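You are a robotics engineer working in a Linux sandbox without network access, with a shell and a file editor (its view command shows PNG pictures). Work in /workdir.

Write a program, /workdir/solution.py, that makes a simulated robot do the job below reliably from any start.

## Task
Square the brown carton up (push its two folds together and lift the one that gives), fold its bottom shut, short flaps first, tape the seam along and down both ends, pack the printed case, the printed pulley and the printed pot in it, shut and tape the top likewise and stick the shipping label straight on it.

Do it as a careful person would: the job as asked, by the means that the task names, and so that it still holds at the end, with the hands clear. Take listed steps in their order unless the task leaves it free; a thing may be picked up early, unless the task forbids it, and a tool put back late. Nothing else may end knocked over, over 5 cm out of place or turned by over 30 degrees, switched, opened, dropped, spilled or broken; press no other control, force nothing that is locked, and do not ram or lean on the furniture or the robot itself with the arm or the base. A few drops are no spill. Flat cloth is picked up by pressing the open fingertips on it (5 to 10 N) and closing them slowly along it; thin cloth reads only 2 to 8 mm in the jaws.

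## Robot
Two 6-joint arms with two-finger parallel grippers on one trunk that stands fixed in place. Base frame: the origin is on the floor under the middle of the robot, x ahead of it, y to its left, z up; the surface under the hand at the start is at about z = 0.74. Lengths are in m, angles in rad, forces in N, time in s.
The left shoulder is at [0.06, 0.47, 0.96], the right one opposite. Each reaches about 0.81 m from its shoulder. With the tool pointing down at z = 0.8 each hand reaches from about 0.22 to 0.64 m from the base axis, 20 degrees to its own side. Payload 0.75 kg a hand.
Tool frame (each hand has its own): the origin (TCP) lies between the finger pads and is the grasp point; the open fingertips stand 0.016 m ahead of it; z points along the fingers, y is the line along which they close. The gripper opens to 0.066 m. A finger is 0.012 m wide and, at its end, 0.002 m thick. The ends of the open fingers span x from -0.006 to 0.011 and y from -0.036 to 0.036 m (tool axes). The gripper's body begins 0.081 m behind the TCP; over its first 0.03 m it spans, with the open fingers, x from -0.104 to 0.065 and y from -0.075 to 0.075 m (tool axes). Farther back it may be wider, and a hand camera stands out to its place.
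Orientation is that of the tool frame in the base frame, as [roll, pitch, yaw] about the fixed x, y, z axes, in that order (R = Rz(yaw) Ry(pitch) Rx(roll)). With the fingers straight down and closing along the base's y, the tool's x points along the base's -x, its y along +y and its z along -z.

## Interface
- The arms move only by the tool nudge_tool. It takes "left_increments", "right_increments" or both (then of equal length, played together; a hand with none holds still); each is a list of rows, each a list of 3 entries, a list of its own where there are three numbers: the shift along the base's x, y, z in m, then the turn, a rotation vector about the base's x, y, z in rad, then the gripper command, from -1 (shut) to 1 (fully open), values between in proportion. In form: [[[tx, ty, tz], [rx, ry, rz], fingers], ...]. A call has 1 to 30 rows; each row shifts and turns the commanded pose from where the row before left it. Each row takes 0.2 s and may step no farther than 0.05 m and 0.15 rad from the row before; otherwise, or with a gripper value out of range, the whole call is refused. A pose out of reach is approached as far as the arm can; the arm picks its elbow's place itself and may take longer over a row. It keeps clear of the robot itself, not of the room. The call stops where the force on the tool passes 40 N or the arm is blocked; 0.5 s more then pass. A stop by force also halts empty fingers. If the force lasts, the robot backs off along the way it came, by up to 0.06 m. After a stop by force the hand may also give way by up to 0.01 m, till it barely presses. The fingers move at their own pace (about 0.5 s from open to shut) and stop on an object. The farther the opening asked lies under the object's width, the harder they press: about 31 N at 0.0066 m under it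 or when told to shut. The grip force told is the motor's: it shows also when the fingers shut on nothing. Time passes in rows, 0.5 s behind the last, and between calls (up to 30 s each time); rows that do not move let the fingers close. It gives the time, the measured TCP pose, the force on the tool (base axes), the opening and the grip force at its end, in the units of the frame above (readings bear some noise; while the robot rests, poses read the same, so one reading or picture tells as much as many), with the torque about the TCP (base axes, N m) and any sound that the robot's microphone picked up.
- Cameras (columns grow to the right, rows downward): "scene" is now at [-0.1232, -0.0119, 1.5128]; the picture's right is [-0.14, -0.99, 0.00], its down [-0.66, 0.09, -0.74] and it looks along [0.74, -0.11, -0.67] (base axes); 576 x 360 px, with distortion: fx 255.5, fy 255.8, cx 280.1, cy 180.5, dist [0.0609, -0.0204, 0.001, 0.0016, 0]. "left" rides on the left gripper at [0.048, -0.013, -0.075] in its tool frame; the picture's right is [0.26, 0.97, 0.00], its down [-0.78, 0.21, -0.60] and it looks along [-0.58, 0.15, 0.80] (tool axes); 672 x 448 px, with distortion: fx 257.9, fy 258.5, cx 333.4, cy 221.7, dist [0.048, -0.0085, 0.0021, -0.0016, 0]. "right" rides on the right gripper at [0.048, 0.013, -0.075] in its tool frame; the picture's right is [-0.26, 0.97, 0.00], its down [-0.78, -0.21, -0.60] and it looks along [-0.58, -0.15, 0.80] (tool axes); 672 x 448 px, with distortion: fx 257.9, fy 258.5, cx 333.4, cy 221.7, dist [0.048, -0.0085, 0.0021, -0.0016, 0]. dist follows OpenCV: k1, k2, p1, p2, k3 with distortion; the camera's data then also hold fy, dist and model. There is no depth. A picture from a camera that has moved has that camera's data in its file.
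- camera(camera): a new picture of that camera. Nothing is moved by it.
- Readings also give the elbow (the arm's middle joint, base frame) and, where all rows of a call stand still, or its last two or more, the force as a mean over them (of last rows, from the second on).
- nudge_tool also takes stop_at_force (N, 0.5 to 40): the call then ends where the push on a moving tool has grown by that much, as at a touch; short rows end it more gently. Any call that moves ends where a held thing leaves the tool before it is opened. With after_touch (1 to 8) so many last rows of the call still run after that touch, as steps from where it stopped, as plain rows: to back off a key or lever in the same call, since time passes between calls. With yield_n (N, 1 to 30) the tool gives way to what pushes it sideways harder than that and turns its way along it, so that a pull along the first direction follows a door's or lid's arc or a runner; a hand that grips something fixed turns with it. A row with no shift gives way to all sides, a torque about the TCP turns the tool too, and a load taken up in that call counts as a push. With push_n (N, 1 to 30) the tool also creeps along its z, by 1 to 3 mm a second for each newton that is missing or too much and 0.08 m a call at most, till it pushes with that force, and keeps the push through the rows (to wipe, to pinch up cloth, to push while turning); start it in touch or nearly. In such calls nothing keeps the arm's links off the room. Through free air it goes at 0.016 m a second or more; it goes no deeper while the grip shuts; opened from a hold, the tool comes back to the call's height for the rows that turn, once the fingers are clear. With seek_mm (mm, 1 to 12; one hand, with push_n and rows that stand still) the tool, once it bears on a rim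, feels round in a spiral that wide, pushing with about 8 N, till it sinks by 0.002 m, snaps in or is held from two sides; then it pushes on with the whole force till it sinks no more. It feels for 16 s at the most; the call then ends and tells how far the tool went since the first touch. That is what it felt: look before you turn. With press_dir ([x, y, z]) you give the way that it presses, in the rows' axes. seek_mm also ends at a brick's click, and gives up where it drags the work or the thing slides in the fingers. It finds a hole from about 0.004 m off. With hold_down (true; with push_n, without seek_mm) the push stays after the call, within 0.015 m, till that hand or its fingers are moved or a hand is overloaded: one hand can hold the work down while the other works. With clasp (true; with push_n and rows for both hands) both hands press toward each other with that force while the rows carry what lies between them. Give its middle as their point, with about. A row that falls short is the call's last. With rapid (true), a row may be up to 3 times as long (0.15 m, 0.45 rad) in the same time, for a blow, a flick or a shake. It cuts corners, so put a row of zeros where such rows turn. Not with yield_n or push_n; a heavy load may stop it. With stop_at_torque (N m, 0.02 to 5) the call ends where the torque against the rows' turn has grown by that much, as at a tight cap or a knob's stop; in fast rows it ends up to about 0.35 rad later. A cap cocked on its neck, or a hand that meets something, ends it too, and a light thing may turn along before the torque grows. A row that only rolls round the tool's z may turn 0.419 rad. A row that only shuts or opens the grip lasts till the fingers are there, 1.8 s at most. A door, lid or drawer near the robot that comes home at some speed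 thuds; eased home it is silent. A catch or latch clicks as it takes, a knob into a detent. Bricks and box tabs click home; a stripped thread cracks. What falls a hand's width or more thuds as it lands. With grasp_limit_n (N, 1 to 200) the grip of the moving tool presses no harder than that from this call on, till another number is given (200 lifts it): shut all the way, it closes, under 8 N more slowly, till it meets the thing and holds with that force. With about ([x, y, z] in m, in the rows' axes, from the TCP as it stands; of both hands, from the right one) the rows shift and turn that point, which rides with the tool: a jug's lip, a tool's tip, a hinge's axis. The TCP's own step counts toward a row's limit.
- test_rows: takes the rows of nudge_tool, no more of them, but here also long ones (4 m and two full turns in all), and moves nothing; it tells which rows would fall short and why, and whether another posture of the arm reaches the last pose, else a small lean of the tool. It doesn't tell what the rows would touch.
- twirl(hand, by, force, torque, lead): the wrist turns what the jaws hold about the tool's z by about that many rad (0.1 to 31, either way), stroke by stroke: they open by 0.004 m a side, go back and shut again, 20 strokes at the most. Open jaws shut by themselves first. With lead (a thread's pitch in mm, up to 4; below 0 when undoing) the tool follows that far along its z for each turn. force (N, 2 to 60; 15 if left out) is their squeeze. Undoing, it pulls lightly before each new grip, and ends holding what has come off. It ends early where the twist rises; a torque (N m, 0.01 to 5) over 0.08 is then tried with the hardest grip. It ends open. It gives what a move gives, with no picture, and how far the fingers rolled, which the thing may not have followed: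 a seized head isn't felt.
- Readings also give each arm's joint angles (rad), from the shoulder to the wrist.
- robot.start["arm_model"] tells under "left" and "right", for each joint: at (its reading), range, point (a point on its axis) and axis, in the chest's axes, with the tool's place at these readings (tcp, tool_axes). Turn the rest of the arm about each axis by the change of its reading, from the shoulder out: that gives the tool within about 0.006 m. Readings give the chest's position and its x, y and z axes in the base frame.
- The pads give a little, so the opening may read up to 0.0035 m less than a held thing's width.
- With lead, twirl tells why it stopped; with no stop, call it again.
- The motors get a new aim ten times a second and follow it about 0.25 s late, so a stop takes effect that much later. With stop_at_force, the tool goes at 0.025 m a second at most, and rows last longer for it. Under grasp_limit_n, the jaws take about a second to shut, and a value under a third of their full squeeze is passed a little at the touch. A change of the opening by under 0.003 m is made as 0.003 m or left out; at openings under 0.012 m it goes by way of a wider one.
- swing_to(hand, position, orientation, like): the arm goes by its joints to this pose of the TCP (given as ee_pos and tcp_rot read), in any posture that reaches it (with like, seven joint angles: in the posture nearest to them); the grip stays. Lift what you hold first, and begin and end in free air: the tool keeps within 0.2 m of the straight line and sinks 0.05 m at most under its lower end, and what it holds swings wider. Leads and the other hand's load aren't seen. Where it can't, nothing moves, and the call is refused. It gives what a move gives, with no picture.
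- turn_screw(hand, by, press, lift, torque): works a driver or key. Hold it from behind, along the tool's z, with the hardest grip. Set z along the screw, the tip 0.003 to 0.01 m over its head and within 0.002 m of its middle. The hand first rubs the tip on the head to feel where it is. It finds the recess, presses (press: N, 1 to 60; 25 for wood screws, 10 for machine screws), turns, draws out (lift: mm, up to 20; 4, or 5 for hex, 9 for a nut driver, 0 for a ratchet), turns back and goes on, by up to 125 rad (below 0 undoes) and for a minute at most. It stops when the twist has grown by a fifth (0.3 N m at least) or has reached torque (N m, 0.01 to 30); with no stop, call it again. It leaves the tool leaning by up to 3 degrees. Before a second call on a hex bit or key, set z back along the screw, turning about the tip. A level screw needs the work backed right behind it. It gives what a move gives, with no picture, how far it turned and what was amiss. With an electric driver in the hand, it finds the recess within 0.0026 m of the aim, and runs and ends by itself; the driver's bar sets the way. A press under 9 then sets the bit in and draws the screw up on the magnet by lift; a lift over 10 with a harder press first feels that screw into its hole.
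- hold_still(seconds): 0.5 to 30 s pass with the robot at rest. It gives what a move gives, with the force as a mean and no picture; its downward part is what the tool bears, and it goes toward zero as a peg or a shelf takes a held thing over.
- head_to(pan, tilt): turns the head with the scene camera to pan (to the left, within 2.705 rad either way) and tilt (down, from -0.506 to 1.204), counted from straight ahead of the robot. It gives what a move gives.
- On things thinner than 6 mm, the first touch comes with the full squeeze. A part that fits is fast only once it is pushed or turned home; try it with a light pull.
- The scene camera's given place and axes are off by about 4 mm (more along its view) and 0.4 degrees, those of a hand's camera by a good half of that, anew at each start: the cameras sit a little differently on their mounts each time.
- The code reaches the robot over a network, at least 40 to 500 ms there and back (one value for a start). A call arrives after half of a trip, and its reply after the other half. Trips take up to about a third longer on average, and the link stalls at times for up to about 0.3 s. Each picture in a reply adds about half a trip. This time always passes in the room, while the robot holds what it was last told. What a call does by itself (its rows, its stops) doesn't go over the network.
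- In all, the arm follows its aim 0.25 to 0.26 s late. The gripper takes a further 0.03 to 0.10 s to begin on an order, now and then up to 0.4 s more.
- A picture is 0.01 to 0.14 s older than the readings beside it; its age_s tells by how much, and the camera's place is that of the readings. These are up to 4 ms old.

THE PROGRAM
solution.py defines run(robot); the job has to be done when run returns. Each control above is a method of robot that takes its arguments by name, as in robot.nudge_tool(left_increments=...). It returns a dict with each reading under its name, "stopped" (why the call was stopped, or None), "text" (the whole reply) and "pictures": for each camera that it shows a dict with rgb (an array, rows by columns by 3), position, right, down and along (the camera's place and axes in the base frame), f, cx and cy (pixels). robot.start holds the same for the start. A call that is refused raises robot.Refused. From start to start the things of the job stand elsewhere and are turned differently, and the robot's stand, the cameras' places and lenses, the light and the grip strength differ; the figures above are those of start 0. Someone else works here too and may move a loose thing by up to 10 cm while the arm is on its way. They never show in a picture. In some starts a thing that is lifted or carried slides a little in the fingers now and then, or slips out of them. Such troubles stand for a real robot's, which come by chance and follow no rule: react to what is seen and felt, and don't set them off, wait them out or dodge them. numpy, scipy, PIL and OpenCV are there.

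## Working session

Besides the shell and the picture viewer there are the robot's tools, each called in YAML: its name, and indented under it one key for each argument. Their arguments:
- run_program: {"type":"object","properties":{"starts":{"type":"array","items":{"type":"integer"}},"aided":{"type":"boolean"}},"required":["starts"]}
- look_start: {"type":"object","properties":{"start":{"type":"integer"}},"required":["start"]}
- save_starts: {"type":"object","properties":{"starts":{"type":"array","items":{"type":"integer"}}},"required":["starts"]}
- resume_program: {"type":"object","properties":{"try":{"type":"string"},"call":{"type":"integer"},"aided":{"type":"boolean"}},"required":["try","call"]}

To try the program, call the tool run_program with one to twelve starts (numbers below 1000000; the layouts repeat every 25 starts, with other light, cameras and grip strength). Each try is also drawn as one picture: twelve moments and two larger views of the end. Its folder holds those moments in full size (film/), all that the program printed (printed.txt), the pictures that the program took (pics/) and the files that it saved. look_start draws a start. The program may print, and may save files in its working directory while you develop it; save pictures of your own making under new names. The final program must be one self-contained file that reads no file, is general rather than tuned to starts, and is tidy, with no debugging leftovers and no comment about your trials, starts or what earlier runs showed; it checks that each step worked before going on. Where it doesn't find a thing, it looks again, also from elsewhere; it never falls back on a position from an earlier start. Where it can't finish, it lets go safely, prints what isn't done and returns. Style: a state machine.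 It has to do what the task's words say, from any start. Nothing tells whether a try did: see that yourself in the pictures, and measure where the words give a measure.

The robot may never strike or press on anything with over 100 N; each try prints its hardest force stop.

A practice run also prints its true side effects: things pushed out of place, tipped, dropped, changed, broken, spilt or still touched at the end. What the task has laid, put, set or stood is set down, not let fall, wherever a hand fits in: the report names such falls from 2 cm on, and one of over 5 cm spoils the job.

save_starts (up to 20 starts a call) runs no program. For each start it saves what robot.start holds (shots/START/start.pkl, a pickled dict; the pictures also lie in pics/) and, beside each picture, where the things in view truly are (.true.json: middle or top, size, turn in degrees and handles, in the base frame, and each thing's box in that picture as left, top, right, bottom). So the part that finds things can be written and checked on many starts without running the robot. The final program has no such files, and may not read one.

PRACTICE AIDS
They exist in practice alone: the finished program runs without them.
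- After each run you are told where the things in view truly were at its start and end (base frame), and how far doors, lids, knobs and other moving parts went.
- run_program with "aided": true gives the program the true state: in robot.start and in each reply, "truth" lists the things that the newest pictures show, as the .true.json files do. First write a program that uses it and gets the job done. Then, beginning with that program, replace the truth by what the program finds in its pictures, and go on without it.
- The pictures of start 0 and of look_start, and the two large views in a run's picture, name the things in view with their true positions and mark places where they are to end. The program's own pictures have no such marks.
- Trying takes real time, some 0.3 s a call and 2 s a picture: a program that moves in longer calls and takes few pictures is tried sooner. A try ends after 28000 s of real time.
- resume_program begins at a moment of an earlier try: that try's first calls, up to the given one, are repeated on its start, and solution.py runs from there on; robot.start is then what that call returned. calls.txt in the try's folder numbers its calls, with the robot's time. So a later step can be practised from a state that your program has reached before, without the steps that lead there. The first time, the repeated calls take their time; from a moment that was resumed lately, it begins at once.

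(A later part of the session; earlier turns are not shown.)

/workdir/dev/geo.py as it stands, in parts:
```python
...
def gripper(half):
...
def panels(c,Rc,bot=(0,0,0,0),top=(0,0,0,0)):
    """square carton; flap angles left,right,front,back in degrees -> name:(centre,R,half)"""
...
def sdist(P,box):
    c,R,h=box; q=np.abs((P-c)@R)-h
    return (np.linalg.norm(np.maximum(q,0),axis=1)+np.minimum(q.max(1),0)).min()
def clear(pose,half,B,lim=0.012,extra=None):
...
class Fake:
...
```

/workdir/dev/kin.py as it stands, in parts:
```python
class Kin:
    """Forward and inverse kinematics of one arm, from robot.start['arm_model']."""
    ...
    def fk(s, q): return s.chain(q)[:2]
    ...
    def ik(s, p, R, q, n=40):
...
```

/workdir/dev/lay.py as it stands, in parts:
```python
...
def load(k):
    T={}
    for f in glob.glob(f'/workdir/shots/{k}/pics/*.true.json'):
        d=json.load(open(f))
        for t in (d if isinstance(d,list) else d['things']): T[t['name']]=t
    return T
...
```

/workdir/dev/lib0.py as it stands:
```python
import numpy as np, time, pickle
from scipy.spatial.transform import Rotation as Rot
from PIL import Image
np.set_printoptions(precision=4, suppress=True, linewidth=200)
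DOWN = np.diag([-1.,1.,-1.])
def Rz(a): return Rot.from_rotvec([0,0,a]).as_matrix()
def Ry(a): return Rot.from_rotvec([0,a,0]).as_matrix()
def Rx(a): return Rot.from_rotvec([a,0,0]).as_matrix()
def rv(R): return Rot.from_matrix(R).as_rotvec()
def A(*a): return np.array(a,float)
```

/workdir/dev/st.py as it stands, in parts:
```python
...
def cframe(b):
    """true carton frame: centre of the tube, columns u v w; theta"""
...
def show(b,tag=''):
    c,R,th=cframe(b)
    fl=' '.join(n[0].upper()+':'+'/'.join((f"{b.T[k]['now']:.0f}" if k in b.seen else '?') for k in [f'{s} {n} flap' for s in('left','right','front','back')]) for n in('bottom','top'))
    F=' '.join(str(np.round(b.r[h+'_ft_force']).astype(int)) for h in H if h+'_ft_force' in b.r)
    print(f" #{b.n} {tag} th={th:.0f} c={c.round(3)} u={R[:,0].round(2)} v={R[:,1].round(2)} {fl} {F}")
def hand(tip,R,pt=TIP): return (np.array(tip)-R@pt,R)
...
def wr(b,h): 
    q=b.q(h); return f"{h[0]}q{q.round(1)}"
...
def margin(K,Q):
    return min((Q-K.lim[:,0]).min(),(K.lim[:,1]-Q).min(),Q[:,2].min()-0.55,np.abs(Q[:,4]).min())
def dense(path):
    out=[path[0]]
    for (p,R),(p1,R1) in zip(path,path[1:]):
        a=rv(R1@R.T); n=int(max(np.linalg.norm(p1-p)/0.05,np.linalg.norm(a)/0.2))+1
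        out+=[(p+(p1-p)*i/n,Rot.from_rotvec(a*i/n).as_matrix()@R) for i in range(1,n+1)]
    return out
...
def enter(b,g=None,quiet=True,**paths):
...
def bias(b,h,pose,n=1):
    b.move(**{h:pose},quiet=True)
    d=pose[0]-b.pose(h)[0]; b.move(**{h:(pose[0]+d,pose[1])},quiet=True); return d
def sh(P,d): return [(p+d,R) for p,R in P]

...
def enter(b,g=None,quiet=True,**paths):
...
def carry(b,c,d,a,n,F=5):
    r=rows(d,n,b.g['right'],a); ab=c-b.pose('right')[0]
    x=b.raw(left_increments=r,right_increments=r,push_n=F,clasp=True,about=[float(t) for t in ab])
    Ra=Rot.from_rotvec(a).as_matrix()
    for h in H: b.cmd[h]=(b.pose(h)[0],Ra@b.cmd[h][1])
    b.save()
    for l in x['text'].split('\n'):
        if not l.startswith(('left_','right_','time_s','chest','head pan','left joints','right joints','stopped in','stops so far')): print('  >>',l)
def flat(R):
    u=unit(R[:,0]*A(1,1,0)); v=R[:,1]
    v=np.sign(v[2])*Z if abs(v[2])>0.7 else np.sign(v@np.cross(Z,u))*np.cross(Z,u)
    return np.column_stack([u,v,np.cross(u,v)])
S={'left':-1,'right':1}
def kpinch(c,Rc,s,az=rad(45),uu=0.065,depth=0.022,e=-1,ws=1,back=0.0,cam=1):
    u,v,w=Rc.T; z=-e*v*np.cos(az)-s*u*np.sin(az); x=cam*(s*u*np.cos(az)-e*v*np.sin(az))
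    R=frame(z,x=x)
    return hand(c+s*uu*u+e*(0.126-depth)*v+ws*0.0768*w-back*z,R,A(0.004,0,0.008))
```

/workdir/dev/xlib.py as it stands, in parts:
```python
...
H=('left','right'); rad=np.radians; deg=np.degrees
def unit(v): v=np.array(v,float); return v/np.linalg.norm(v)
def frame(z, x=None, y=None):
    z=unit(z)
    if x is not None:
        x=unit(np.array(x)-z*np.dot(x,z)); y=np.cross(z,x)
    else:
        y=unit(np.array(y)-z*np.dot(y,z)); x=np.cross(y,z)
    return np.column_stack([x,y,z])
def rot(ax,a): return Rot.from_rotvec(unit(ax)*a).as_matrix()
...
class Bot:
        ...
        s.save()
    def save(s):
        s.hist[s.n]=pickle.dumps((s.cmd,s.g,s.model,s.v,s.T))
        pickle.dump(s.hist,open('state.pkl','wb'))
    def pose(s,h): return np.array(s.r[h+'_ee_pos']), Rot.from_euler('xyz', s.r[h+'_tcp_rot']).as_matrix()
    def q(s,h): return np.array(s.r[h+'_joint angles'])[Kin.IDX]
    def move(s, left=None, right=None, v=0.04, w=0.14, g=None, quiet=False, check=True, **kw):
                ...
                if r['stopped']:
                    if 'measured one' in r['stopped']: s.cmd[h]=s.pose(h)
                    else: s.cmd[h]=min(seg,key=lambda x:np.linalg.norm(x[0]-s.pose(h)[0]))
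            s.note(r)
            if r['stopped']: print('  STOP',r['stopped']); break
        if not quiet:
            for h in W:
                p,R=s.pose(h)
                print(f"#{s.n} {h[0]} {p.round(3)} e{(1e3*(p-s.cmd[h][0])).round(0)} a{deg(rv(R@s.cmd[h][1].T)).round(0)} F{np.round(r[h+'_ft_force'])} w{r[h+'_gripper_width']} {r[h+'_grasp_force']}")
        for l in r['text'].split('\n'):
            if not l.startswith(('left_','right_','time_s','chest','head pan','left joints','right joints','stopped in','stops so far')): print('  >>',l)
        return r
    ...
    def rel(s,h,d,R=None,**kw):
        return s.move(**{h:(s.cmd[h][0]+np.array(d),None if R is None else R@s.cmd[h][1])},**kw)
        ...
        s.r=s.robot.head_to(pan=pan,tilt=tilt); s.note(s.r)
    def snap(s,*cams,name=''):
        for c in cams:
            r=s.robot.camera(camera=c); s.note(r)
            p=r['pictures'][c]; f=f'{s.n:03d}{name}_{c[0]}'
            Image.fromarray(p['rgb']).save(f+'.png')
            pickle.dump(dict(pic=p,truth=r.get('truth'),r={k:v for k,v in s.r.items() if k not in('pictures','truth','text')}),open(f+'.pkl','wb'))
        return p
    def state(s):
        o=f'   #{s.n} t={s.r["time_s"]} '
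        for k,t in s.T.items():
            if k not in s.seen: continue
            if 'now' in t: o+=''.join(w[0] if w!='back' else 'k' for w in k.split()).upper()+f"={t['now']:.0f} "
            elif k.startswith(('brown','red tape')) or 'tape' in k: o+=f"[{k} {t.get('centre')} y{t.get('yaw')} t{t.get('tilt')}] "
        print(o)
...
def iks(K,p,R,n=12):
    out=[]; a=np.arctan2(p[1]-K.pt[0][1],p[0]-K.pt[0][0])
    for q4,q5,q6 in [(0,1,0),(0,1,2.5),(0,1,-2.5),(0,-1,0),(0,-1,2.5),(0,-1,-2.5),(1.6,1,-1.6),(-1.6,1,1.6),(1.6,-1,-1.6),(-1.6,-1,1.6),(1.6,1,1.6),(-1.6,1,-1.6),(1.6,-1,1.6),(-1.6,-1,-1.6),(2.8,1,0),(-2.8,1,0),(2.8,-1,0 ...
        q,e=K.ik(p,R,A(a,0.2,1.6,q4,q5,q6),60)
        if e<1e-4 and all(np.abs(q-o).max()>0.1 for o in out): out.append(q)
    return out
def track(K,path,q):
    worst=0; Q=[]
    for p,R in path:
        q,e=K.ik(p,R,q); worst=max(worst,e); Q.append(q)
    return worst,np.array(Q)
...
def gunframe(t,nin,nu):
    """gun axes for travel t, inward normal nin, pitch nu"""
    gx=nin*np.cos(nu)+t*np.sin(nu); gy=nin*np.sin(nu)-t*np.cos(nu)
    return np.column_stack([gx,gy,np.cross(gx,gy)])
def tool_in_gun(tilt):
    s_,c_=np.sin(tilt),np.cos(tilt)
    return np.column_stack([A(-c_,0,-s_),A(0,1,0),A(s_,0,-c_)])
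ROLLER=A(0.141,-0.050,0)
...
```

resume_program:
  try: "runs/034_start26"
  call: 38
  aided: true

```text
start 26: the program ran to its end; ended at 89 s after 16 calls; force stops 0; side effects: none; picture: runs/037_start26/film.png
truly, at the start (base frame, m): brown carton middle [0.452, -0.015, 0.742], turned -88.0 degrees; printed case middle [0.542, 0.395, 0.763], turned -153.0 degrees; brown carton inside top [0.407, -0.016, 0.818], turned -88.0 degrees; printed pulley middle [0.576, 0.306, 0.764], turned -159.0 degrees; printed pot middle [0.609, 0.218, 0.769], turned -159.0 degrees; shipping label middle [0.654, -0.294, 0.815], turned -97.0 degrees; brown carton front bottom flap middle [0.363, -0.018, 0.742], turned to 0.0 degrees (shut 90.0, open 0.0); brown carton left bottom flap middle [0.366, 0.017, 0.748], turned to 0.0 degrees (shut 90.0, open 0.0); brown carton back bottom flap middle [0.368, -0.168, 0.751], turned to 0.0 degrees (shut 90.0, open 0.0); brown carton left wall middle [0.451, 0.02, 0.748], turned to 2.0 degrees (shut 90.0, open 0.0); brown carton back wall middle [0.457, -0.165, 0.751], turned to 178.0 degrees (shut 90.0, open 0.0); brown carton left top flap middle [0.535, 0.023, 0.748], turned to 0.0 degrees (shut 90.0, open 0.0); brown carton front top flap middle [0.541, -0.012, 0.742], turned to 0.0 degrees (shut 90.0, open 0.0); brown carton back top flap middle [0.546, -0.162, 0.751], turned to 0.0 degrees (shut 90.0, open 0.0); parts board middle [0.576, 0.306, 0.744], turned -159.0 degrees
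truly, at the end (base frame, m): brown carton middle [0.555, -0.084, 0.742], turned -93.0 degrees; printed case middle [0.542, 0.395, 0.763], turned -153.0 degrees; printed pulley middle [0.576, 0.306, 0.764], turned -159.0 degrees; printed pot middle [0.609, 0.218, 0.769], turned -159.0 degrees; shipping label middle [0.654, -0.294, 0.815], turned -97.0 degrees; brown carton back bottom flap middle [0.466, -0.079, 0.891], turned to 6.3 degrees (shut 90.0, open 0.0); brown carton back wall middle [0.555, -0.083, 0.895], turned to 89.6 degrees (shut 90.0, open 0.0); brown carton right bottom flap middle [0.465, -0.192, 0.819], turned to -1.3 degrees (shut 90.0, open 0.0); brown carton right wall middle [0.55, -0.195, 0.819], turned to 90.4 degrees (shut 90.0, open 0.0); brown carton back top flap middle [0.644, -0.087, 0.895], turned to 0.1 degrees (shut 90.0, open 0.0); brown carton left bottom flap middle [0.475, 0.033, 0.819], turned to -0.4 degrees (shut 90.0, open 0.0); brown carton right top flap middle [0.635, -0.199, 0.819], turned to -0.4 degrees (shut 90.0, open 0.0); brown carton left wall middle [0.56, 0.028, 0.819], turned to 90.4 degrees (shut 90.0, open 0.0); brown carton front bottom flap middle [0.466, -0.08, 0.742], turned to 0.8 degrees (shut 90.0, open 0.0); brown carton left top flap middle [0.645, 0.024, 0.819], turned to 0.4 degrees (shut 90.0, open 0.0); label feeder middle [0.68, -0.297, 0.777], turned -97.0 degrees
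truly, parts that move: brown carton front bottom flap turns from 90 (shut) to 0 (open) degrees: 0 at the start, 0 to 5.3 on the way, 0.8 at the end; brown carton left bottom flap turns from 90 (shut) to 0 (open) degrees: 0 at the start, -0.4 to 0 on the way, -0.4 at the end; brown carton back bottom flap turns from 90 (shut) to 0 (open) degrees: 0 at the start, 0 to 19.4 on the way, 6.3 at the end; brown carton left wall turns from 90 (shut) to 0 (open) degrees: 2 at the start, 2 to 90.6 on the way, 90.4 at the end; brown carton back wall turns from 90 (shut) to 0 (open) degrees: 178 at the start, 89.4 to 178 on the way, 89.6 at the end; brown carton left top flap turns from 90 (shut) to 0 (open) degrees: 0 at the start, 0 to 0.4 on the way, 0.4 at the end; brown carton front top flap turns from 90 (shut) to 0 (open) degrees: 0 at the start, 0 to 0 on the way, 0 at the end; brown carton back top flap turns from 90 (shut) to 0 (open) degrees: 0 at the start, 0 to 0.1 on the way, 0.1 at the end
  pick left m=0.02 q=[ 1.3  0.3  2.4 -2.6  1.2  1.4]->[ 0.6  0.5  1.2  0.9  0.9 -1.2]
#40 swing r e[  2.  -0. -11.] a[-1.  1. -0.] q[ 0.76  0.2   2.7  -0.26 -1.31 -1.5 ] 
lq[ 1.3  0.3  2.4 -2.6  1.1  1.3] rq[ 0.8  0.2  2.7 -0.3 -1.3 -1.5]
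#43 l [ 0.333 -0.003  0.893] e[-6. -6.  0.] a[ 1.  1. -1.] F[-6.  6.  7.] w0.0655 0.0
#43 r [ 0.346 -0.105  0.895] e[-3. -3. -4.] a[-1.  0. -0.] F[-2. -5.  4.] w0.0661 0.0
 #43  th=77 c=[ 0.478 -0.061  0.82 ] u=[-0.2  -0.98 -0.  ] v=[ 0.98 -0.2   0.06] B:-0/-2/3/19 T:0/-0/?/0 [-6  6  7] [-2 -5  4]
#44 l [ 0.335 -0.002  0.888] e[-3. -4. -5.] a[ 1.  2. -1.] F[-2.  6.  4.] w0.0 24.2
#44 r [ 0.347 -0.104  0.893] e[-2. -2. -6.] a[-1.  1. -0.] F[-4. -4.  5.] w0.0022 32.1
 #44 shut th=76 c=[ 0.481 -0.063  0.819] u=[-0.22 -0.97  0.01] v=[ 0.97 -0.23 -0.01] B:-0/-2/1/5 T:0/-0/?/0 [-2  6  4] [-4 -4  5]
 #45 (0, 0.89) th=77 c=[ 0.463 -0.064  0.849] u=[-0.24 -0.97  0.04] v=[ 0.94 -0.24 -0.23] B:-0/-2/1/5 T:0/-0/?/0 [ 4 -6 -8] [ 4  6 -9]
 #46 (30, 0.925) th=67 c=[ 0.481 -0.069  0.889] u=[-0.24 -0.94  0.23] v=[ 0.84 -0.32 -0.44] B:-0/-2/1/2 T:0/-0/?/0 [-2 -2 -5] [ 1  1 -6]
  !! IK left 0.0 elbow 1.58 wrist 0.04 [ 0.79  0.24  1.58 -2.46 -0.42  1.71]
  >> left hand out of reach, approached as far as the arm can: row 3 (row 3: the arm can't take that pose from this posture; short by 0.008 m and 0.07 rad)
 #47 (60, 0.925) th=67 c=[ 0.488 -0.07   0.901] u=[-0.2  -0.94  0.29] v=[ 0.79 -0.33 -0.52] B:-0/-1/1/2 T:0/-0/?/0 [-2  0 -1] [-7 -4  0]
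  STOP stopped in row 7 (right hand): the held thing left the tool; the commanded pose is now the measured one
 #48 (92, 0.905) th=91 c=[ 0.555 -0.083  0.819] u=[-0.04 -1.    0.  ] v=[ 1.   -0.04  0.  ] B:-0/-1/1/6 T:0/-0/?/0 [-2  1 -1] [1 1 0]
#50 l [0.487 0.036 0.973] e[-2.  2.  2.] a[-0. -1.  0.] F[-11.   7.  -2.] w0.0 25.0
#50 r [ 0.495 -0.071  0.982] e[-4. -0.  4.] a[-0. -0. -0.] F[-13.  -5.  -1.] w0.0 24.9
 #50 down th=90 c=[ 0.555 -0.083  0.819] u=[-0.05 -1.    0.  ] v=[ 1.   -0.05  0.  ] B:-0/-1/1/6 T:0/-0/?/0 [-11   7  -2] [-13  -5  -1]
 #51 open th=90 c=[ 0.555 -0.083  0.819] u=[-0.05 -1.    0.  ] v=[ 1.   -0.05  0.  ] B:-0/-1/1/6 T:0/-0/?/0 [-11   6   0] [-12  -6  -1]
 #52  th=90 c=[ 0.555 -0.083  0.819] u=[-0.05 -1.    0.  ] v=[ 1.   -0.05  0.  ] B:-0/-1/1/6 T:0/-0/?/0 [ 0  0 -5] [-4 -1 -4]
 #54  th=90 c=[ 0.555 -0.083  0.819] u=[-0.05 -1.    0.  ] v=[ 1.   -0.05  0.  ] B:-0/-1/1/6 T:0/-0/?/0 [10 -4  1] [11  4  0]
```

```bash
cd /workdir; cat > /tmp/t.py <<'E'
exec(open('/workdir/dev/st.py').read()); exec(open('/workdir/dev/geo.py').read())
b=Fake()
def best(h,path):
    K=b.K[h]; path=dense(path); o=[]
    for q in iks(K,*path[0]):
        e,Q=track(K,path,q)
        if e<1e-3: o.append((round(margin(K,Q),2),q.round(1),Q[-1].round(1)))
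    return max(o,key=lambda x:x[0]) if o else None
for h in H:
 for az,uu,cam in ((30,0.0,1),(38,0.01,1),(30,0,-1),(45,0.0,-1),(55,0.0,-1)):
  for yaw in (-90,-110):
    u=A(np.cos(rad(yaw)),np.sin(rad(yaw)),0); R=np.column_stack([u,np.cross(Z,u),Z]); c=A(0.45,-0.04,0.8185); c1=A(0.40,-0.02,0.866)
    def at(k,z):
        p=c+(c1-c)*min(k,90)/90; p[2]=z
        return kpinch(p,Rz(rad(-90-yaw)*k/90)@rot(u,-rad(k))@R,S[h],rad(az),uu,0.025,cam=cam)
    P=[kpinch(c,R,S[h],rad(az),uu,0.025,back=0.05,cam=cam)]+[at(*k) for k in ((0,0.8185),(0,0.87),(30,0.92),(60,0.92),(92,0.90),(92,0.86))]
    print(h,az,uu,cam,yaw,best(h,P),clear(P[1],0.025,panels(c,R),0.015))
E
OMP_NUM_THREADS=1 python3 /tmp/t.py
```

```text
left 30 0.0 1 -90 None cam|KBF:9
left 30 0.0 1 -110 None cam|KBF:9
left 38 0.01 1 -90 (np.float64(0.08), array([ 1.3,  0.6,  2.1, -2.4,  1.2,  1.3]), array([ 0.7,  0.8,  0.8,  0.6,  1.2, -1. ])) cam|LBF:6 cam|KBF:-2
left 38 0.01 1 -110 (np.float64(0.02), array([ 1. ,  0.6,  2.3, -0. , -1.3, -1.6]), array([ 0.7,  0.8,  0.8,  0.6,  1.2, -1. ])) cam|LBF:6 cam|KBF:-2
left 30 0 -1 -90 None 
left 30 0 -1 -110 None 
left 45 0.0 -1 -90 None 
left 45 0.0 -1 -110 (np.float64(0.14), array([ 0.9,  0.6,  2.3,  2.9,  1.3, -1.5]), array([0.7, 0.7, 1. , 0.7, 1. , 2. ])) 
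left 55 0.0 -1 -90 None rail|KBF:7
left 55 0.0 -1 -110 (np.float64(0.42), array([ 0.8,  0.6,  2.2,  2.6,  1.3, -1.4]), array([0.6, 0.7, 1.1, 1. , 0.9, 1.8])) rail|KBF:7
right 30 0.0 1 -90 (np.float64(0.04), array([ 1.4,  0.6,  2.2, -2.3,  1.4,  1.3]), array([ 0.7,  0.8,  0.8,  0.4,  1.3, -0.9])) cam|KBF:9
right 30 0.0 1 -110 (np.float64(0.03), array([ 1.5,  0.8,  1.8, -1.8,  1.4,  1. ]), array([ 0.7,  0.8,  0.8,  0.4,  1.3, -0.9])) cam|KBF:9
right 38 0.01 1 -90 (np.float64(0.23), array([ 1.3,  0.5,  2.4, -2.5,  1.4,  1.4]), array([ 0.6,  0.7,  1. ,  0.6,  1.1, -1.1])) cam|RBF:6 cam|KBF:-2
right 38 0.01 1 -110 (np.float64(0.34), array([ 1.5,  0.7,  1.9, -2. ,  1.4,  1.1]), array([ 0.6,  0.7,  1. ,  0.6,  1.1, -1.1])) cam|RBF:6 cam|KBF:-2
right 30 0 -1 -90 None 
right 30 0 -1 -110 None 
right 45 0.0 -1 -90 (np.float64(0.07), array([ 1.2,  0.5,  2.4, -2.8,  1.4, -1.7]), array([ 0.6,  0.6,  1.1, -2.4, -1. , -1.2])) 
right 45 0.0 -1 -110 None 
right 55 0.0 -1 -90 None rail|KBF:7
right 55 0.0 -1 -110 (np.float64(0.09), array([ 1.3,  0.6,  2.2,  0.7, -1.3,  1.3]), array([0.6, 0.6, 1.3, 1. , 0.9, 1.6])) rail|KBF:7
```

```bash
cd /workdir; cat >> dev/st.py <<'E'
GRIP=A(-0.06,-0.016,0)
def gunpose(roller,t,lean,tilt=rad(41),side=0.0):
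    """tool pose with the roller's centre at a point, the handle leaning ahead by lean"""
    G=rot(t,side)@gunframe(t,-Z,-lean)
    return (roller+G@(GRIP-ROLLER),G@tool_in_gun(tilt))
def best(b,h,path):
    K=b.K[h]; path=dense(path); o=[]
    for q in iks(K,*path[0]):
        e,Q=track(K,path,q)
        if e<1e-3: o.append((float(round(margin(K,Q),2)),q.round(1),Q[-1].round(1)))
    return max(o,key=lambda x:x[0]) if o else None
E
cat > /tmp/t.py <<'E'
exec(open('/workdir/dev/st.py').read())
sh_=A(0.06,-0.47,0.96)
def path(c,t,top,l0,l1,l2,tilt):
    P=[(c-0.126*t+(top-0.05)*Z,l0),(c-0.126*t+(top+0.012)*Z,l0),(c+(top+0.012)*Z,l1),(c+0.126*t+(top+0.012)*Z,l2),(c+0.126*t+(top-0.06)*Z,l2)]
    return [gunpose(p,t,rad(l),tilt) for p,l in P]
for tilt in (41,20,0):
  for l0,l1,l2 in ((0,10,40),(-30,0,40),(20,30,40)):
    print('tilt',tilt,'lean',l0,l1,l2)
    for cy in (0,-0.1):
      o=''
      for a in range(90,271,15):
        t=A(np.cos(rad(a)),np.sin(rad(a)),0)
        W=[p-0.2*R[:,2] for top in (0.92,) for p,R in path(A(0.40,cy,0),t,top,l0,l1,l2,rad(tilt))]
        d=[np.linalg.norm(w-sh_) for w in W]; o+=f' {a}:{max(d):.2f}'
      print('  ',cy,o)
E
OMP_NUM_THREADS=1 python3 /tmp/t.py
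```

```text
tilt 41 lean 0 10 40
   0  90:0.84 105:0.78 120:0.71 135:0.64 150:0.57 165:0.62 180:0.67 195:0.71 210:0.76 225:0.80 240:0.82 255:0.84 270:0.85
   -0.1  90:0.75 105:0.69 120:0.62 135:0.54 150:0.53 165:0.58 180:0.62 195:0.67 210:0.71 225:0.74 240:0.76 255:0.78 270:0.78
tilt 41 lean -30 0 40
   0  90:0.84 105:0.78 120:0.71 135:0.64 150:0.62 165:0.70 180:0.77 195:0.84 210:0.89 225:0.93 240:0.95 255:0.97 270:0.96
   -0.1  90:0.75 105:0.69 120:0.62 135:0.54 150:0.60 165:0.67 180:0.74 195:0.79 210:0.84 225:0.87 240:0.89 255:0.89 270:0.88
tilt 41 lean 20 30 40
   0  90:0.84 105:0.78 120:0.71 135:0.64 150:0.55 165:0.55 180:0.58 195:0.61 210:0.65 225:0.69 240:0.72 255:0.75 270:0.77
   -0.1  90:0.75 105:0.69 120:0.62 135:0.54 150:0.48 165:0.50 180:0.53 195:0.57 210:0.60 225:0.63 240:0.66 255:0.69 270:0.71
tilt 20 lean 0 10 40
   0  90:0.78 105:0.72 120:0.65 135:0.57 150:0.51 165:0.56 180:0.62 195:0.68 210:0.73 225:0.78 240:0.81 255:0.84 270:0.86
   -0.1  90:0.69 105:0.62 120:0.55 135:0.47 150:0.47 165:0.53 180:0.58 195:0.64 210:0.68 225:0.72 240:0.75 255:0.78 270:0.79
tilt 20 lean -30 0 40
   0  90:0.78 105:0.72 120:0.65 135:0.57 150:0.56 165:0.64 180:0.72 195:0.78 210:0.84 225:0.89 240:0.92 255:0.94 270:0.94
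   -0.1  90:0.69 105:0.62 120:0.55 135:0.47 150:0.54 165:0.61 180:0.68 195:0.74 210:0.79 225:0.83 240:0.86 255:0.87 270:0.87
tilt 20 lean 20 30 40
   0  90:0.78 105:0.72 120:0.65 135:0.57 150:0.49 165:0.51 180:0.55 195:0.59 210:0.64 225:0.69 240:0.73 255:0.76 270:0.79
   -0.1  90:0.69 105:0.62 120:0.55 135:0.47 150:0.42 165:0.46 180:0.50 195:0.55 210:0.60 225:0.64 240:0.67 255:0.70 270:0.72
tilt 0 lean 0 10 40
   0  90:0.73 105:0.66 120:0.59 135:0.51 150:0.47 165:0.53 180:0.59 195:0.66 210:0.71 225:0.76 240:0.80 255:0.83 270:0.85
   -0.1  90:0.63 105:0.57 120:0.49 135:0.42 150:0.43 165:0.49 180:0.56 195:0.61 210:0.66 225:0.71 240:0.74 255:0.76 270:0.78
tilt 0 lean -30 0 40
   0  90:0.73 105:0.66 120:0.59 135:0.51 150:0.51 165:0.59 180:0.67 195:0.74 210:0.80 225:0.85 240:0.88 255:0.90 270:0.91
   -0.1  90:0.63 105:0.57 120:0.49 135:0.42 150:0.48 165:0.56 180:0.63 195:0.70 210:0.75 225:0.79 240:0.82 255:0.83 270:0.84
tilt 0 lean 20 30 40
   0  90:0.73 105:0.66 120:0.59 135:0.51 150:0.44 165:0.48 180:0.54 195:0.59 210:0.64 225:0.69 240:0.74 255:0.77 270:0.80
   -0.1  90:0.63 105:0.57 120:0.49 135:0.42 150:0.39 165:0.44 180:0.49 195:0.55 210:0.60 225:0.64 240:0.68 255:0.71 270:0.73
```

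```bash
cd /workdir; cat >> dev/st.py <<'E'
def lying(yaw): u=A(np.cos(yaw),np.sin(yaw),0); return np.column_stack([u,np.cross(Z,u),Z])
def yawof(R): return np.arctan2(R[1,0],R[0,0])
def tipup(c,R,c1,yaw1,k,z):
    f=min(k,90)/90; p=c+(c1-c)*f; p[2]=z
    return p,Rz((yaw1-yawof(R))*f)@rot(R[:,0],-rad(k))@R
TIPUP=((0,0.8185),(0,0.87),(30,0.92),(60,0.92),(92,0.90),(92,0.86))
E
cat > /tmp/t.py <<'E'
exec(open('/workdir/dev/st.py').read()); exec(open('/workdir/dev/geo.py').read())
b=Fake()
h='left'
for az,uu,cam in ((25,0.0,1),(30,0,-1),(42,0.0,-1),(50,0.0,-1)):
  for yaw in (-80,-90,-105,-120):
    R=lying(rad(yaw)); c=A(0.45,-0.04,0.8185); c1=A(0.40,-0.05,0.866)
    P=[kpinch(c,R,S[h],rad(az),uu,0.025,back=0.05,cam=cam)]+[kpinch(*tipup(c,R,c1,rad(-35),*k),S[h],rad(az),uu,0.025,cam=cam) for k in TIPUP]
    print(h,az,uu,cam,yaw,best(b,h,P),clear(P[1],0.025,panels(c,R),0.015))
E
OMP_NUM_THREADS=1 python3 /tmp/t.py
```

```text
left 25 0.0 1 -80 None 
left 25 0.0 1 -90 None 
left 25 0.0 1 -105 (-0.07, array([ 1.3,  0.6,  2.1, -2.5,  1.2,  1.3]), array([ 0.9,  0.6,  1.1, -0.1,  1. ,  0.3])) 
left 25 0.0 1 -120 None 
left 30 0 -1 -80 (0.06, array([ 1.5,  0.8,  1.7,  1.2, -1.3,  1. ]), array([ 0.9,  0.5,  1.3,  3. , -0.9,  0.4])) 
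left 30 0 -1 -90 (0.06, array([ 1.4,  0.7,  1.9,  0.9, -1.2,  1.2]), array([ 0.9,  0.5,  1.3,  3. , -0.9,  0.4])) 
left 30 0 -1 -105 (0.06, array([ 1.2,  0.6,  2.2,  0.4, -1.3,  1.4]), array([ 0.9,  0.5,  1.3,  3. , -0.9,  0.4])) 
left 30 0 -1 -120 (0.06, array([ 0.9,  0.6,  2.3, -0.1, -1.3,  1.6]), array([ 0.9,  0.5,  1.3,  3. , -0.9,  0.4])) 
left 42 0.0 -1 -80 (0.23, array([ 1.4,  0.7,  1.9,  0.9, -1.2,  1.2]), array([ 0.9,  0.4,  1.5,  2.8, -0.5,  0.6])) 
left 42 0.0 -1 -90 (0.23, array([ 1.3,  0.6,  2.1,  0.6, -1.2,  1.3]), array([ 0.9,  0.4,  1.5,  2.8, -0.5,  0.6])) 
left 42 0.0 -1 -105 (0.23, array([ 1. ,  0.6,  2.2,  0. , -1.2,  1.6]), array([ 0.9,  0.4,  1.5,  2.8, -0.5,  0.6])) 
left 42 0.0 -1 -120 (0.23, array([ 0.8,  0.6,  2.2, -0.5, -1.3,  1.7]), array([ 0.9,  0.4,  1.5,  2.8, -0.5,  0.6])) 
left 50 0.0 -1 -80 (0.37, array([ 1.3,  0.7,  2. ,  0.7, -1.2,  1.3]), array([ 0.9,  0.4,  1.6,  2.4, -0.4,  0.9])) rail|KBF:14 block|LBF:14
left 50 0.0 -1 -90 (0.37, array([ 1.2,  0.6,  2.1,  0.3, -1.2,  1.4]), array([ 0.9,  0.4,  1.6,  2.4, -0.4,  0.9])) rail|KBF:14 block|LBF:14
left 50 0.0 -1 -105 (0.3, array([ 0.9,  0.6,  2.2, -0.2, -1.2,  1.6]), array([ 0.9,  0.4,  1.6,  2.4, -0.4,  0.9])) rail|KBF:14 block|LBF:14
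left 50 0.0 -1 -120 (0.12, array([ 0.7,  0.6,  2.2, -0.8, -1.3,  1.8]), array([ 0.9,  0.4,  1.6,  2.4, -0.4,  0.9])) rail|KBF:14 block|LBF:14
```

```bash
cd /workdir; cat >> dev/st.py <<'E'
def standing(yaw,e=-1):
    """e=-1: bottom up"""
    u=A(np.cos(yaw),np.sin(yaw),0); return np.column_stack([u,e*Z,np.cross(u,e*Z)])
CR=[(-0.03,0.062),(0.0,0.06),(0.026,0.048),(0.04,0.025),(0.042,0.0),(0.035,-0.03)]
def crease2(top,u,s,out,lean,cam,pts=CR):
    """top: middle of the short hinges' plane. lean toward n=Z x u (positive) ; cam: side of the camera along n"""
    n=np.cross(Z,u); z=unit(-Z-s*u*np.tan(out)-n*np.tan(lean)); y=np.cross(z,n); R=frame(z,y=y*np.sign(np.cross(y,z)@n*cam))
    inner=A(0.004,-s*np.sign(R[:,1]@u)*0.034,0.016)
    return [hand(top+s*(0.11-d)*u+h*Z,R,inner) for d,h in pts]
E
cat > /tmp/t.py <<'E'
exec(open('/workdir/dev/st.py').read()); exec(open('/workdir/dev/geo.py').read())
b=Fake()
c=A(0.40,-0.05,0.866); R=standing(rad(-35)); u=R[:,0]
for h in H:
 for out,lean in ((12,0),(12,-15),(20,-15),(12,10)):
  for cam in (1,-1):
    P=crease2(c+0.0465*Z,u,S[h],rad(out),rad(lean),cam)
    B=panels(c,R); B.pop('LBF');B.pop('RBF')
    print(h,out,lean,cam,best(b,h,P),clear(P[-1],0.033,B,0.015))
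E
OMP_NUM_THREADS=1 python3 /tmp/t.py
```

```text
left 12 0 1 (0.69, array([ 1.2,  0.3,  1.5, -0.1,  1.2, -1. ]), array([ 1.1,  0.5,  1.4, -0.1,  1. , -1. ])) cam|KBF:14 block|FBF:7
left 12 0 -1 (0.71, array([ 1.2,  0.2,  1.5, -0.1,  1.2,  2.2]), array([ 1.1,  0.5,  1.4, -0.1,  1. ,  2.1])) cam|FBF:14 block|KBF:7
left 12 -15 1 (0.53, array([ 1.3,  0.4,  1.3, -0.3,  1.4, -0.8]), array([ 1.2,  0.6,  1.2, -0.3,  1.3, -0.8])) block|FBF:14
left 12 -15 -1 (0.56, array([ 1.3,  0.4,  1.4, -0.3,  1.4,  2.3]), array([ 1.2,  0.6,  1.2, -0.3,  1.3,  2.3])) cam|FBF:-1
left 20 -15 1 (0.65, array([ 1.3,  0.3,  1.5, -0.4,  1.3, -0.7]), array([ 1.2,  0.6,  1.4, -0.5,  1.1, -0.7])) 
left 20 -15 -1 (0.62, array([ 1.3,  0.3,  1.5, -0.4,  1.3,  2.4]), array([ 1.2,  0.6,  1.4, -0.5,  1.1,  2.4])) cam|FBF:2
left 12 10 1 (0.74, array([ 1.1,  0.2,  1.6,  0.1,  1.1, -1.1]), array([ 1. ,  0.5,  1.5,  0.1,  0.9, -1.2])) cam|KBF:-2
left 12 10 -1 (0.75, array([1.1, 0.2, 1.6, 0.1, 1.1, 2. ]), array([1. , 0.5, 1.5, 0.1, 0.9, 1.9])) block|KBF:5
right 12 0 1 None cam|KBF:14 block|FBF:7
right 12 0 -1 None cam|FBF:14 block|KBF:7
right 12 -15 1 (0.2, array([0.5, 0.7, 0.8, 0.3, 1.5, 2.7]), array([0.6, 0.6, 1.2, 0.3, 1.1, 2.7])) block|FBF:14
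right 12 -15 -1 (0.1, array([ 0.5,  0.8,  0.7,  0.3,  1.6, -0.4]), array([ 0.6,  0.7,  1.2,  0.3,  1.2, -0.4])) cam|FBF:-1
right 20 -15 1 (0.07, array([0.4, 0.8, 0.6, 0.4, 1.6, 2.7]), array([0.5, 0.7, 1.1, 0.4, 1.2, 2.6])) 
right 20 -15 -1 (-0.07, array([ 0.4,  0.9,  0.5,  0.4,  1.7, -0.4]), array([ 0.5,  0.7,  1.1,  0.4,  1.3, -0.5])) cam|FBF:2
right 12 10 1 None cam|KBF:-2
right 12 10 -1 None block|KBF:5
```

```bash
cd /workdir; cat > solution.py <<'E'
exec(open('/workdir/dev/st.py').read())
def run(robot):
    b=Bot(robot,('034_start26',38))
    c,R,th=b.v['cf']; R=flat(R); u,v,w=R.T
    b.move(right=(A(0.30,-0.33,1.05),None),quiet=True)
    def P(c,R,back=0): return kpinch(c,R,-1,rad(44),0.0,0.028,back=back,cam=-1)
    c1=A(0.395,-0.075,0.866); K=[P(*tipup(c,R,c1,rad(-40),*k)) for k in TIPUP]
    W=[P(c+0.08*Z,R,0.07),P(c,R,0.06)]+K
    enter(b,g={'left':0.6},left=W); print(wr(b,'left')); show(b)
    d=bias(b,'left',W[1]); show(b)
    b.move(left=sh(K[:1],d),v=0.015); show(b)
    b.move(g={'left':-1}); show(b,'shut')
    for k in K[1:]:
        b.move(left=sh([k],d),v=0.015,w=0.08,quiet=True); show(b)
    b.move(g={'left':0},quiet=True); show(b,'open')
    b.rel('left',0.06*Z,quiet=True); b.move(left=(A(0.33,0.15,1.12),None),quiet=True); b.snap('scene'); show(b)
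    c,R,th=cframe(b); R=flat(R); u=R[:,0]; top=c*A(1,1,0)+0.9125*Z
    Q={'left':crease2(top,u,-1,rad(12),rad(-5),1),'right':crease2(top,u,1,rad(12),rad(-15),1)}
    enter(b,g={'left':1,'right':1},**{h:sh(Q[h][:1],0.04*Z+0.03*S[h]*u)+Q[h] for h in H}); print(wr(b,'left'),wr(b,'right'))
    b.move(**{h:Q[h][0] for h in H},quiet=True); D={h:Q[h][0][0]-b.pose(h)[0] for h in H}
    for i in (slice(0,2),slice(2,4),slice(4,6)):
        b.move(**{h:sh(Q[h][i],D[h]) for h in H},v=0.012,quiet=True); show(b)
    b.move(g={'left':-1,'right':-1}); show(b,'pinch'); b.snap('scene')
    b.move(g={'left':1,'right':1},quiet=True); show(b,'open')
    b.move(**{h:(b.cmd[h][0]+0.09*Z,None) for h in H},v=0.015,quiet=True); show(b)
    b.move(**{h:(b.cmd[h][0]+0.05*Z+A(-0.05,-0.12*S[h],0),None) for h in H},quiet=True); b.snap('scene'); show(b)
E
```

```text
(no output)
```

resume_program:
  try: "runs/034_start26"
  call: 38
  aided: true

```text
start 26: the program crashed; ended at 91 s after 16 calls; force stops 0; side effects: none; picture: runs/038_start26/film.png
truly, at the start (base frame, m): brown carton middle [0.452, -0.015, 0.742], turned -88.0 degrees; printed case middle [0.542, 0.395, 0.763], turned -153.0 degrees; brown carton inside top [0.407, -0.016, 0.818], turned -88.0 degrees; printed pulley middle [0.576, 0.306, 0.764], turned -159.0 degrees; printed pot middle [0.609, 0.218, 0.769], turned -159.0 degrees; shipping label middle [0.654, -0.294, 0.815], turned -97.0 degrees; brown carton front bottom flap middle [0.363, -0.018, 0.742], turned to 0.0 degrees (shut 90.0, open 0.0); brown carton left bottom flap middle [0.366, 0.017, 0.748], turned to 0.0 degrees (shut 90.0, open 0.0); brown carton back bottom flap middle [0.368, -0.168, 0.751], turned to 0.0 degrees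 (shut 90.0, open 0.0); brown carton left wall middle [0.451, 0.02, 0.748], turned to 2.0 degrees (shut 90.0, open 0.0); brown carton back wall middle [0.457, -0.165, 0.751], turned to 178.0 degrees (shut 90.0, open 0.0); brown carton left top flap middle [0.535, 0.023, 0.748], turned to 0.0 degrees (shut 90.0, open 0.0); brown carton front top flap middle [0.541, -0.012, 0.742], turned to 0.0 degrees (shut 90.0, open 0.0); brown carton back top flap middle [0.546, -0.162, 0.751], turned to 0.0 degrees (shut 90.0, open 0.0); parts board middle [0.576, 0.306, 0.744], turned -159.0 degrees
truly, at the end (base frame, m): brown carton middle [0.502, -0.058, 0.742], turned -104.0 degrees; printed case middle [0.542, 0.395, 0.763], turned -153.0 degrees; printed pulley middle [0.576, 0.306, 0.764], turned -159.0 degrees; printed pot middle [0.609, 0.218, 0.769], turned -159.0 degrees; shipping label middle [0.654, -0.294, 0.815], turned -97.0 degrees; brown carton right bottom flap middle [0.383, -0.178, 0.809], turned to -1.4 degrees (shut 90.0, open 0.0); brown carton back bottom flap middle [0.399, -0.101, 0.877], turned to 4.8 degrees (shut 90.0, open 0.0); brown carton right wall middle [0.466, -0.199, 0.81], turned to 63.6 degrees (shut 90.0, open 0.0); brown carton back wall middle [0.485, -0.123, 0.88], turned to 116.4 degrees (shut 90.0, open 0.0); brown carton left bottom flap middle [0.439, 0.039, 0.812], turned to -0.0 degrees (shut 90.0, open 0.0); brown carton right top flap middle [0.548, -0.219, 0.81], turned to -0.0 degrees (shut 90.0, open 0.0); brown carton left wall middle [0.521, 0.018, 0.812], turned to 63.6 degrees (shut 90.0, open 0.0); brown carton back top flap middle [0.571, -0.144, 0.88], turned to 0.0 degrees (shut 90.0, open 0.0); red tape gun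 middle [0.487, -0.476, 0.769], turned -1.0 degrees; brown carton front bottom flap middle [0.416, -0.036, 0.743], turned to 1.3 degrees (shut 90.0, open 0.0); brown carton left top flap middle [0.603, -0.003, 0.812], turned to 0.0 degrees (shut 90.0, open 0.0)
truly, parts that move: brown carton front bottom flap turns from 90 (shut) to 0 (open) degrees: 0 at the start, 0 to 2.9 on the way, 1.3 at the end; brown carton left bottom flap turns from 90 (shut) to 0 (open) degrees: 0 at the start, 0 to 0 on the way, -0 at the end; brown carton back bottom flap turns from 90 (shut) to 0 (open) degrees: 0 at the start, 0 to 16.7 on the way, 4.8 at the end; brown carton left wall turns from 90 (shut) to 0 (open) degrees: 2 at the start, 2 to 90.4 on the way, 63.6 at the end; brown carton back wall turns from 90 (shut) to 0 (open) degrees: 178 at the start, 89.6 to 178 on the way, 116.4 at the end; brown carton left top flap turns from 90 (shut) to 0 (open) degrees: 0 at the start, 0 to 0 on the way, 0 at the end; brown carton front top flap turns from 90 (shut) to 0 (open) degrees: 0 at the start, 0 to 0 on the way, 0 at the end; brown carton back top flap turns from 90 (shut) to 0 (open) degrees: 0 at the start, 0 to 0 on the way, 0 at the end
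lq[ 1.4  0.4  2.1 -2.3  1.1 -2. ]
 #41  th=90 c=[ 0.452 -0.042  0.819] u=[ 0.1  -0.99  0.  ] v=[0.99 0.1  0.  ] B:-0/0/1/0 T:0/-0/?/0 [ 0 -3  4] [5 2 1]
 #43  th=88 c=[ 0.454 -0.047  0.821] u=[ 0.08 -1.   -0.  ] v=[1.   0.08 0.04] B:-0/0/2/17 T:0/-0/?/0 [-4  3  9] [5 1 0]
#44 l [ 0.351 -0.043  0.891] e[-6. -2. -1.] a[-1. -0.  0.] F[-4.  7.  7.] w0.0526 0.1
 #44  th=64 c=[ 0.493 -0.09   0.812] u=[-0.25 -0.97 -0.  ] v=[ 0.97 -0.25  0.01] B:-0/-2/1/10 T:0/-0/?/0 [-4  7  7] [ 4  2 -1]
#45 l [ 0.353 -0.042  0.888] e[-3. -2. -5.] a[-0. -0.  0.] F[-3.  6.  4.] w0.0 25.1
 #45 shut th=64 c=[ 0.493 -0.09   0.811] u=[-0.25 -0.97 -0.  ] v=[ 0.97 -0.25  0.  ] B:-0/-1/1/5 T:0/-0/?/0 [-3  6  4] [3 2 0]
 #46  th=64 c=[ 0.493 -0.09   0.811] u=[-0.25 -0.97 -0.  ] v=[ 0.97 -0.25  0.  ] B:-0/-1/1/5 T:0/-0/?/0 [ 2 -9 -7] [4 2 0]
 #47  th=64 c=[ 0.493 -0.09   0.811] u=[-0.25 -0.97 -0.  ] v=[ 0.97 -0.25  0.  ] B:-0/-1/1/5 T:0/-0/?/0 [-1  1 -5] [4 1 0]
 #48  th=64 c=[ 0.493 -0.09   0.811] u=[-0.25 -0.97 -0.  ] v=[ 0.97 -0.25  0.  ] B:-0/-1/1/5 T:0/-0/?/0 [-6 13 -4] [4 0 0]
 #49  th=64 c=[ 0.493 -0.09   0.811] u=[-0.25 -0.97 -0.  ] v=[ 0.97 -0.25  0.  ] B:-0/-1/1/5 T:0/-0/?/0 [  8 -14   0] [4 1 1]
 #50  th=64 c=[ 0.493 -0.09   0.811] u=[-0.25 -0.97 -0.  ] v=[ 0.97 -0.25  0.  ] B:-0/-1/1/5 T:0/-0/?/0 [ 2 -5  2] [4 1 0]
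 #51 open th=64 c=[ 0.493 -0.09   0.811] u=[-0.25 -0.97 -0.  ] v=[ 0.97 -0.25  0.  ] B:-0/-1/1/5 T:0/-0/?/0 [ 2 -4  2] [4 1 0]
 #54  th=64 c=[ 0.493 -0.09   0.811] u=[-0.25 -0.97 -0.  ] v=[ 0.97 -0.25  0.  ] B:-0/-1/1/5 T:0/-0/?/0 [ 5 -7  3] [ 2  1 -1]
no IK left [0.5393 0.111  1.0227]
```

```bash
cd /workdir; cat > dev/dry.py <<'E'
"""dry run of solution.py against a kinematic stand-in: python3 dev/dry.py TRY CALL"""
import sys,os,glob
os.makedirs('/tmp/dry',exist_ok=True); os.chdir('/tmp/dry')
exec(open('/workdir/solution.py').read()); exec(open('/workdir/dev/geo.py').read())
DRY=True
d=pickle.load(open(f'/workdir/runs/{sys.argv[1]}/state.pkl','rb')); n=int(sys.argv[2])
cmd,g,model,vv,TT=pickle.loads(d[n])
class Robot:
    def __init__(s):
        s.K={h:Kin(model[h],A(0,0,0.96)) for h in H}; s.g=dict(g); s.q={}
        for h in H:
            s.q[h]=vv['q'][h] if 'q' in vv else max(iks(s.K[h],*cmd[h]),key=lambda q:(q[4]>0)*5-abs(q[3]))
        s.c=dict(cmd); s.start=s.reply(); s.world={}
    def reply(s):
        r=dict(stopped=None,text='',time_s=0)
        for h in H:
            p,R=s.K[h].fk(s.q[h]); r.update({h+'_ee_pos':p,h+'_tcp_rot':Rot.from_matrix(R).as_euler('xyz'),h+'_ft_force':0*Z,h+'_mean force':0*Z,h+'_gripper_width':0.033*(1+s.g[h]),h+'_grasp_force':0,h+'_joint angles':np.insert(s.q[h],2,0)})
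        return r
    def nudge_tool(s,left_increments=None,right_increments=None,**k):
        W={h:x for h,x in zip(H,(left_increments,right_increments)) if x}; hit={}
        for i in range(len(next(iter(W.values())))):
            for h in W:
                d,a,s.g[h]=W[h][i]; s.c[h]=(s.c[h][0]+d,Rot.from_rotvec(a).as_matrix()@s.c[h][1])
                s.q[h],e=s.K[h].ik(*s.c[h],s.q[h])
                if e>1e-3: hit[h+' IK']=-e
                B=dict(s.world); o=H[h=='left']; po,Ro=s.c[o]
                B['o.rail']=(po+Ro@A(0,0,-0.103),Ro,A(0.022,0.075,0.022)); B['o.blk']=(po+Ro@A(-0.02,0,-0.115),Ro,A(0.085,0.024,0.045)); B['o.wr']=(po+Ro@A(0,0,-0.17),Ro,A(0.03,0.03,0.06))
                for nm,P in gripper(0.0165*(1+s.g[h])).items():
                    Pw=P@s.c[h][1].T+s.c[h][0]
                    for kk,bx in B.items():
                        x=sdist(Pw,bx)
                        if x<0.012: key=f'{h[0]}.{nm}|{kk}'; hit[key]=min(hit.get(key,1),x)
        if hit: print('      near:',' '.join(f'{k}:{1e3*x:.0f}' for k,x in hit.items()))
        return s.reply()
    def swing_to(s,hand,position,orientation,like=None):
        s.c[hand]=(A(*position),Rot.from_euler('xyz',orientation).as_matrix()); s.q[hand]=s.K[hand].ik(*s.c[hand],np.delete(like,2))[0]; return s.reply()
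    def hold_still(s,seconds): return s.reply()
    def head_to(s,pan,tilt): return s.reply()
Bot.snap=lambda s,*a,**k:None
def show(b,tag=''): print(' #',b.n,tag)
def cframe(b): return b.v['cf']
def expect(b,c,R,bot=(0,0,0,0),top=(0,0,0,0),skip=()):
    b.v['cf']=(c,R,90); b.robot.world={k:x for k,x in panels(c,R,bot,top).items() if k not in skip}
run(Robot())
E
cat >> dev/st.py <<'E'
def expect(b,*a,**k): pass
DRY=False
E
sed -i "s/    def save(s):/    def save(s):\n        if 'left_joint angles' in s.r: s.v['q']={h:s.q(h) for h in H}/" dev/xlib.py
sed -i "s/    def snap(s,\*cams,name=''):/    def snap(s,*cams,name=''):/" dev/xlib.py
cat > solution.py <<'E'
exec(open('/workdir/dev/st.py').read())
def run(robot):
    b=Bot(robot,('034_start26',38))
    c,R,th=b.v['cf']; R=flat(R); u,v,w=R.T; expect(b,c,R)
    b.move(right=(A(0.30,-0.33,1.05),None),quiet=True)
    def P(c,R,back=0): return kpinch(c,R,-1,rad(44),0.0,0.028,back=back,cam=-1)
    c1=A(0.395,-0.075,0.866); K=[P(*tipup(c,R,c1,rad(-40),*k)) for k in TIPUP]
    W=[P(c+0.10*Z,R,0.09),P(c,R,0.085)]+K
    enter(b,g={'left':0.6},left=W); print(wr(b,'left')); show(b)
    d=bias(b,'left',W[1]); show(b)
    b.move(left=sh(K[:1],d),v=0.015); show(b)
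    b.move(g={'left':-1}); show(b,'shut')
    if not DRY and b.r['left_gripper_width']<0.001: return
    expect(b,c1+Z,R)
    for k in K[1:]:
        b.move(left=sh([k],d),v=0.015,w=0.08,quiet=True); show(b)
    b.move(g={'left':0},quiet=True); show(b,'open'); expect(b,c1,standing(rad(-40)))
    b.rel('left',0.06*Z,quiet=True); b.move(left=(A(0.33,0.15,1.12),None),quiet=True); b.snap('scene'); show(b)
    c,R,th=cframe(b); R=flat(R); u=R[:,0]; top=c*A(1,1,0)+0.9125*Z
    Q={'left':crease2(top,u,-1,rad(12),rad(-5),1),'right':crease2(top,u,1,rad(12),rad(-15),1)}
    enter(b,g={'left':1,'right':1},**{h:sh(Q[h][:1],0.04*Z+0.02*S[h]*u)+Q[h] for h in H}); print(wr(b,'left'),wr(b,'right'))
    b.move(**{h:Q[h][0] for h in H},quiet=True); D={h:Q[h][0][0]-b.pose(h)[0] for h in H}
    expect(b,c,R,skip=('LBF','RBF'))
    for i in (slice(0,2),slice(2,4),slice(4,6)):
        b.move(**{h:sh(Q[h][i],D[h]) for h in H},v=0.012,quiet=True); show(b)
    b.move(g={'left':-1,'right':-1}); show(b,'pinch'); b.snap('scene')
    b.move(g={'left':1,'right':1},quiet=True); show(b,'open')
    b.move(**{h:(b.cmd[h][0]+0.09*Z,None) for h in H},v=0.015,quiet=True); show(b)
    b.move(**{h:(b.cmd[h][0]+0.05*Z+A(-0.05,-0.12*S[h],0),None) for h in H},quiet=True); b.snap('scene'); show(b)
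E
OMP_NUM_THREADS=1 python3 dev/dry.py 034_start26 38
```

```text
  >> 
  >> 
lq[ 1.4  0.3  2.1 -2.3  1.1 -2.1]
 # 41 
      near: l.rail|plat:-3
  >> 
      near: l.rail|plat:-3
  >> 
 # 43 
      near: l.rail|plat:8
#44 l [ 0.351 -0.043  0.895] e[-0.  0. -0.] a[-0.  0. -0.] F[0. 0. 0.] w0.05280000000000001 0
  >> 
 # 44 
      near: l.f+|KBF:-1 l.t+|KBF:-1 l.f-|KBF:-1 l.t-|KBF:-1
#45 l [ 0.351 -0.043  0.895] e[-0.  0. -0.] a[-0.  0. -0.] F[0. 0. 0.] w0.0 0
  >> 
 # 45 shut
  >> 
 # 46 
  >> 
 # 47 
  >> 
 # 48 
  >> 
 # 49 
  >> 
 # 50 
  >> 
 # 51 open
      near: l.f+|KBF:11 l.t+|KBF:11
  >> 
  >> 
 # 53 
  >> 
lq[ 1.2  0.3  1.4 -0.2  1.4 -1. ] rq[0.4 0.6 0.8 0.3 1.6 2.7]
  >> 
  >> 
 # 57 
  >> 
 # 58 
      near: l.block|FBF:2
  >> 
 # 59 
      near: l.f+|LW:1 l.t+|LW:-2 l.f-|LW:1 l.t-|LW:-2 l.block|FBF:2 r.f+|RW:0 r.t+|RW:-2 r.f-|RW:0 r.t-|RW:-2
#60 l [ 0.306 -0.007  0.891] e[-0.  0. -0.] a[-0. -0. -0.] F[0. 0. 0.] w0.0 0
#60 r [ 0.475 -0.153  0.89 ] e[-0. -0. -0.] a[ 0. -0. -0.] F[0. 0. 0.] w0.0 0
  >> 
 # 60 pinch
      near: l.block|FBF:2
  >> 
 # 61 open
  >> 
 # 62 
      near: r.t-|FBF:9
  >> 
 # 63 
```

```bash
cd /workdir; sed -i "s/if not l.startswith/if l and not l.startswith/" dev/xlib.py dev/st.py; sed -i 's/rad(44),0.0,0.028/rad(48),0.0,0.028/; s/P(c+0.10\*Z,R,0.09),P(c,R,0.085)/P(c+0.10*Z,R,0.075),P(c,R,0.075)/; s/rad(12),rad(-5),1/rad(12),rad(-12),1/' solution.py; OMP_NUM_THREADS=1 python3 dev/dry.py 034_start26 38 | grep -A1 -E 'near|pick|!!'
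```

```text
      near: l.f+|KBF:-1 l.t+|KBF:-1 l.f-|KBF:-1 l.t-|KBF:-1
#45 l [ 0.351 -0.043  0.895] e[-0.  0. -0.] a[-0.  0. -0.] F[0. 0. 0.] w0.0 0
--
      near: l.f+|KBF:11 l.t+|KBF:11
 # 53 
--
      near: l.block|FBF:9
 # 60 
      near: l.f+|LW:0 l.t+|LW:-2 l.f-|LW:0 l.t-|LW:-2 l.block|FBF:9 r.f+|RW:0 r.t+|RW:-2 r.f-|RW:0 r.t-|RW:-2
#61 l [ 0.305 -0.009  0.89 ] e[-0.  0. -0.] a[-0. -0. -0.] F[0. 0. 0.] w0.0 0
--
      near: l.block|FBF:9
 # 62 open
      near: l.block|FBF:11
 # 63 
      near: r.t-|FBF:9
 # 64 
```

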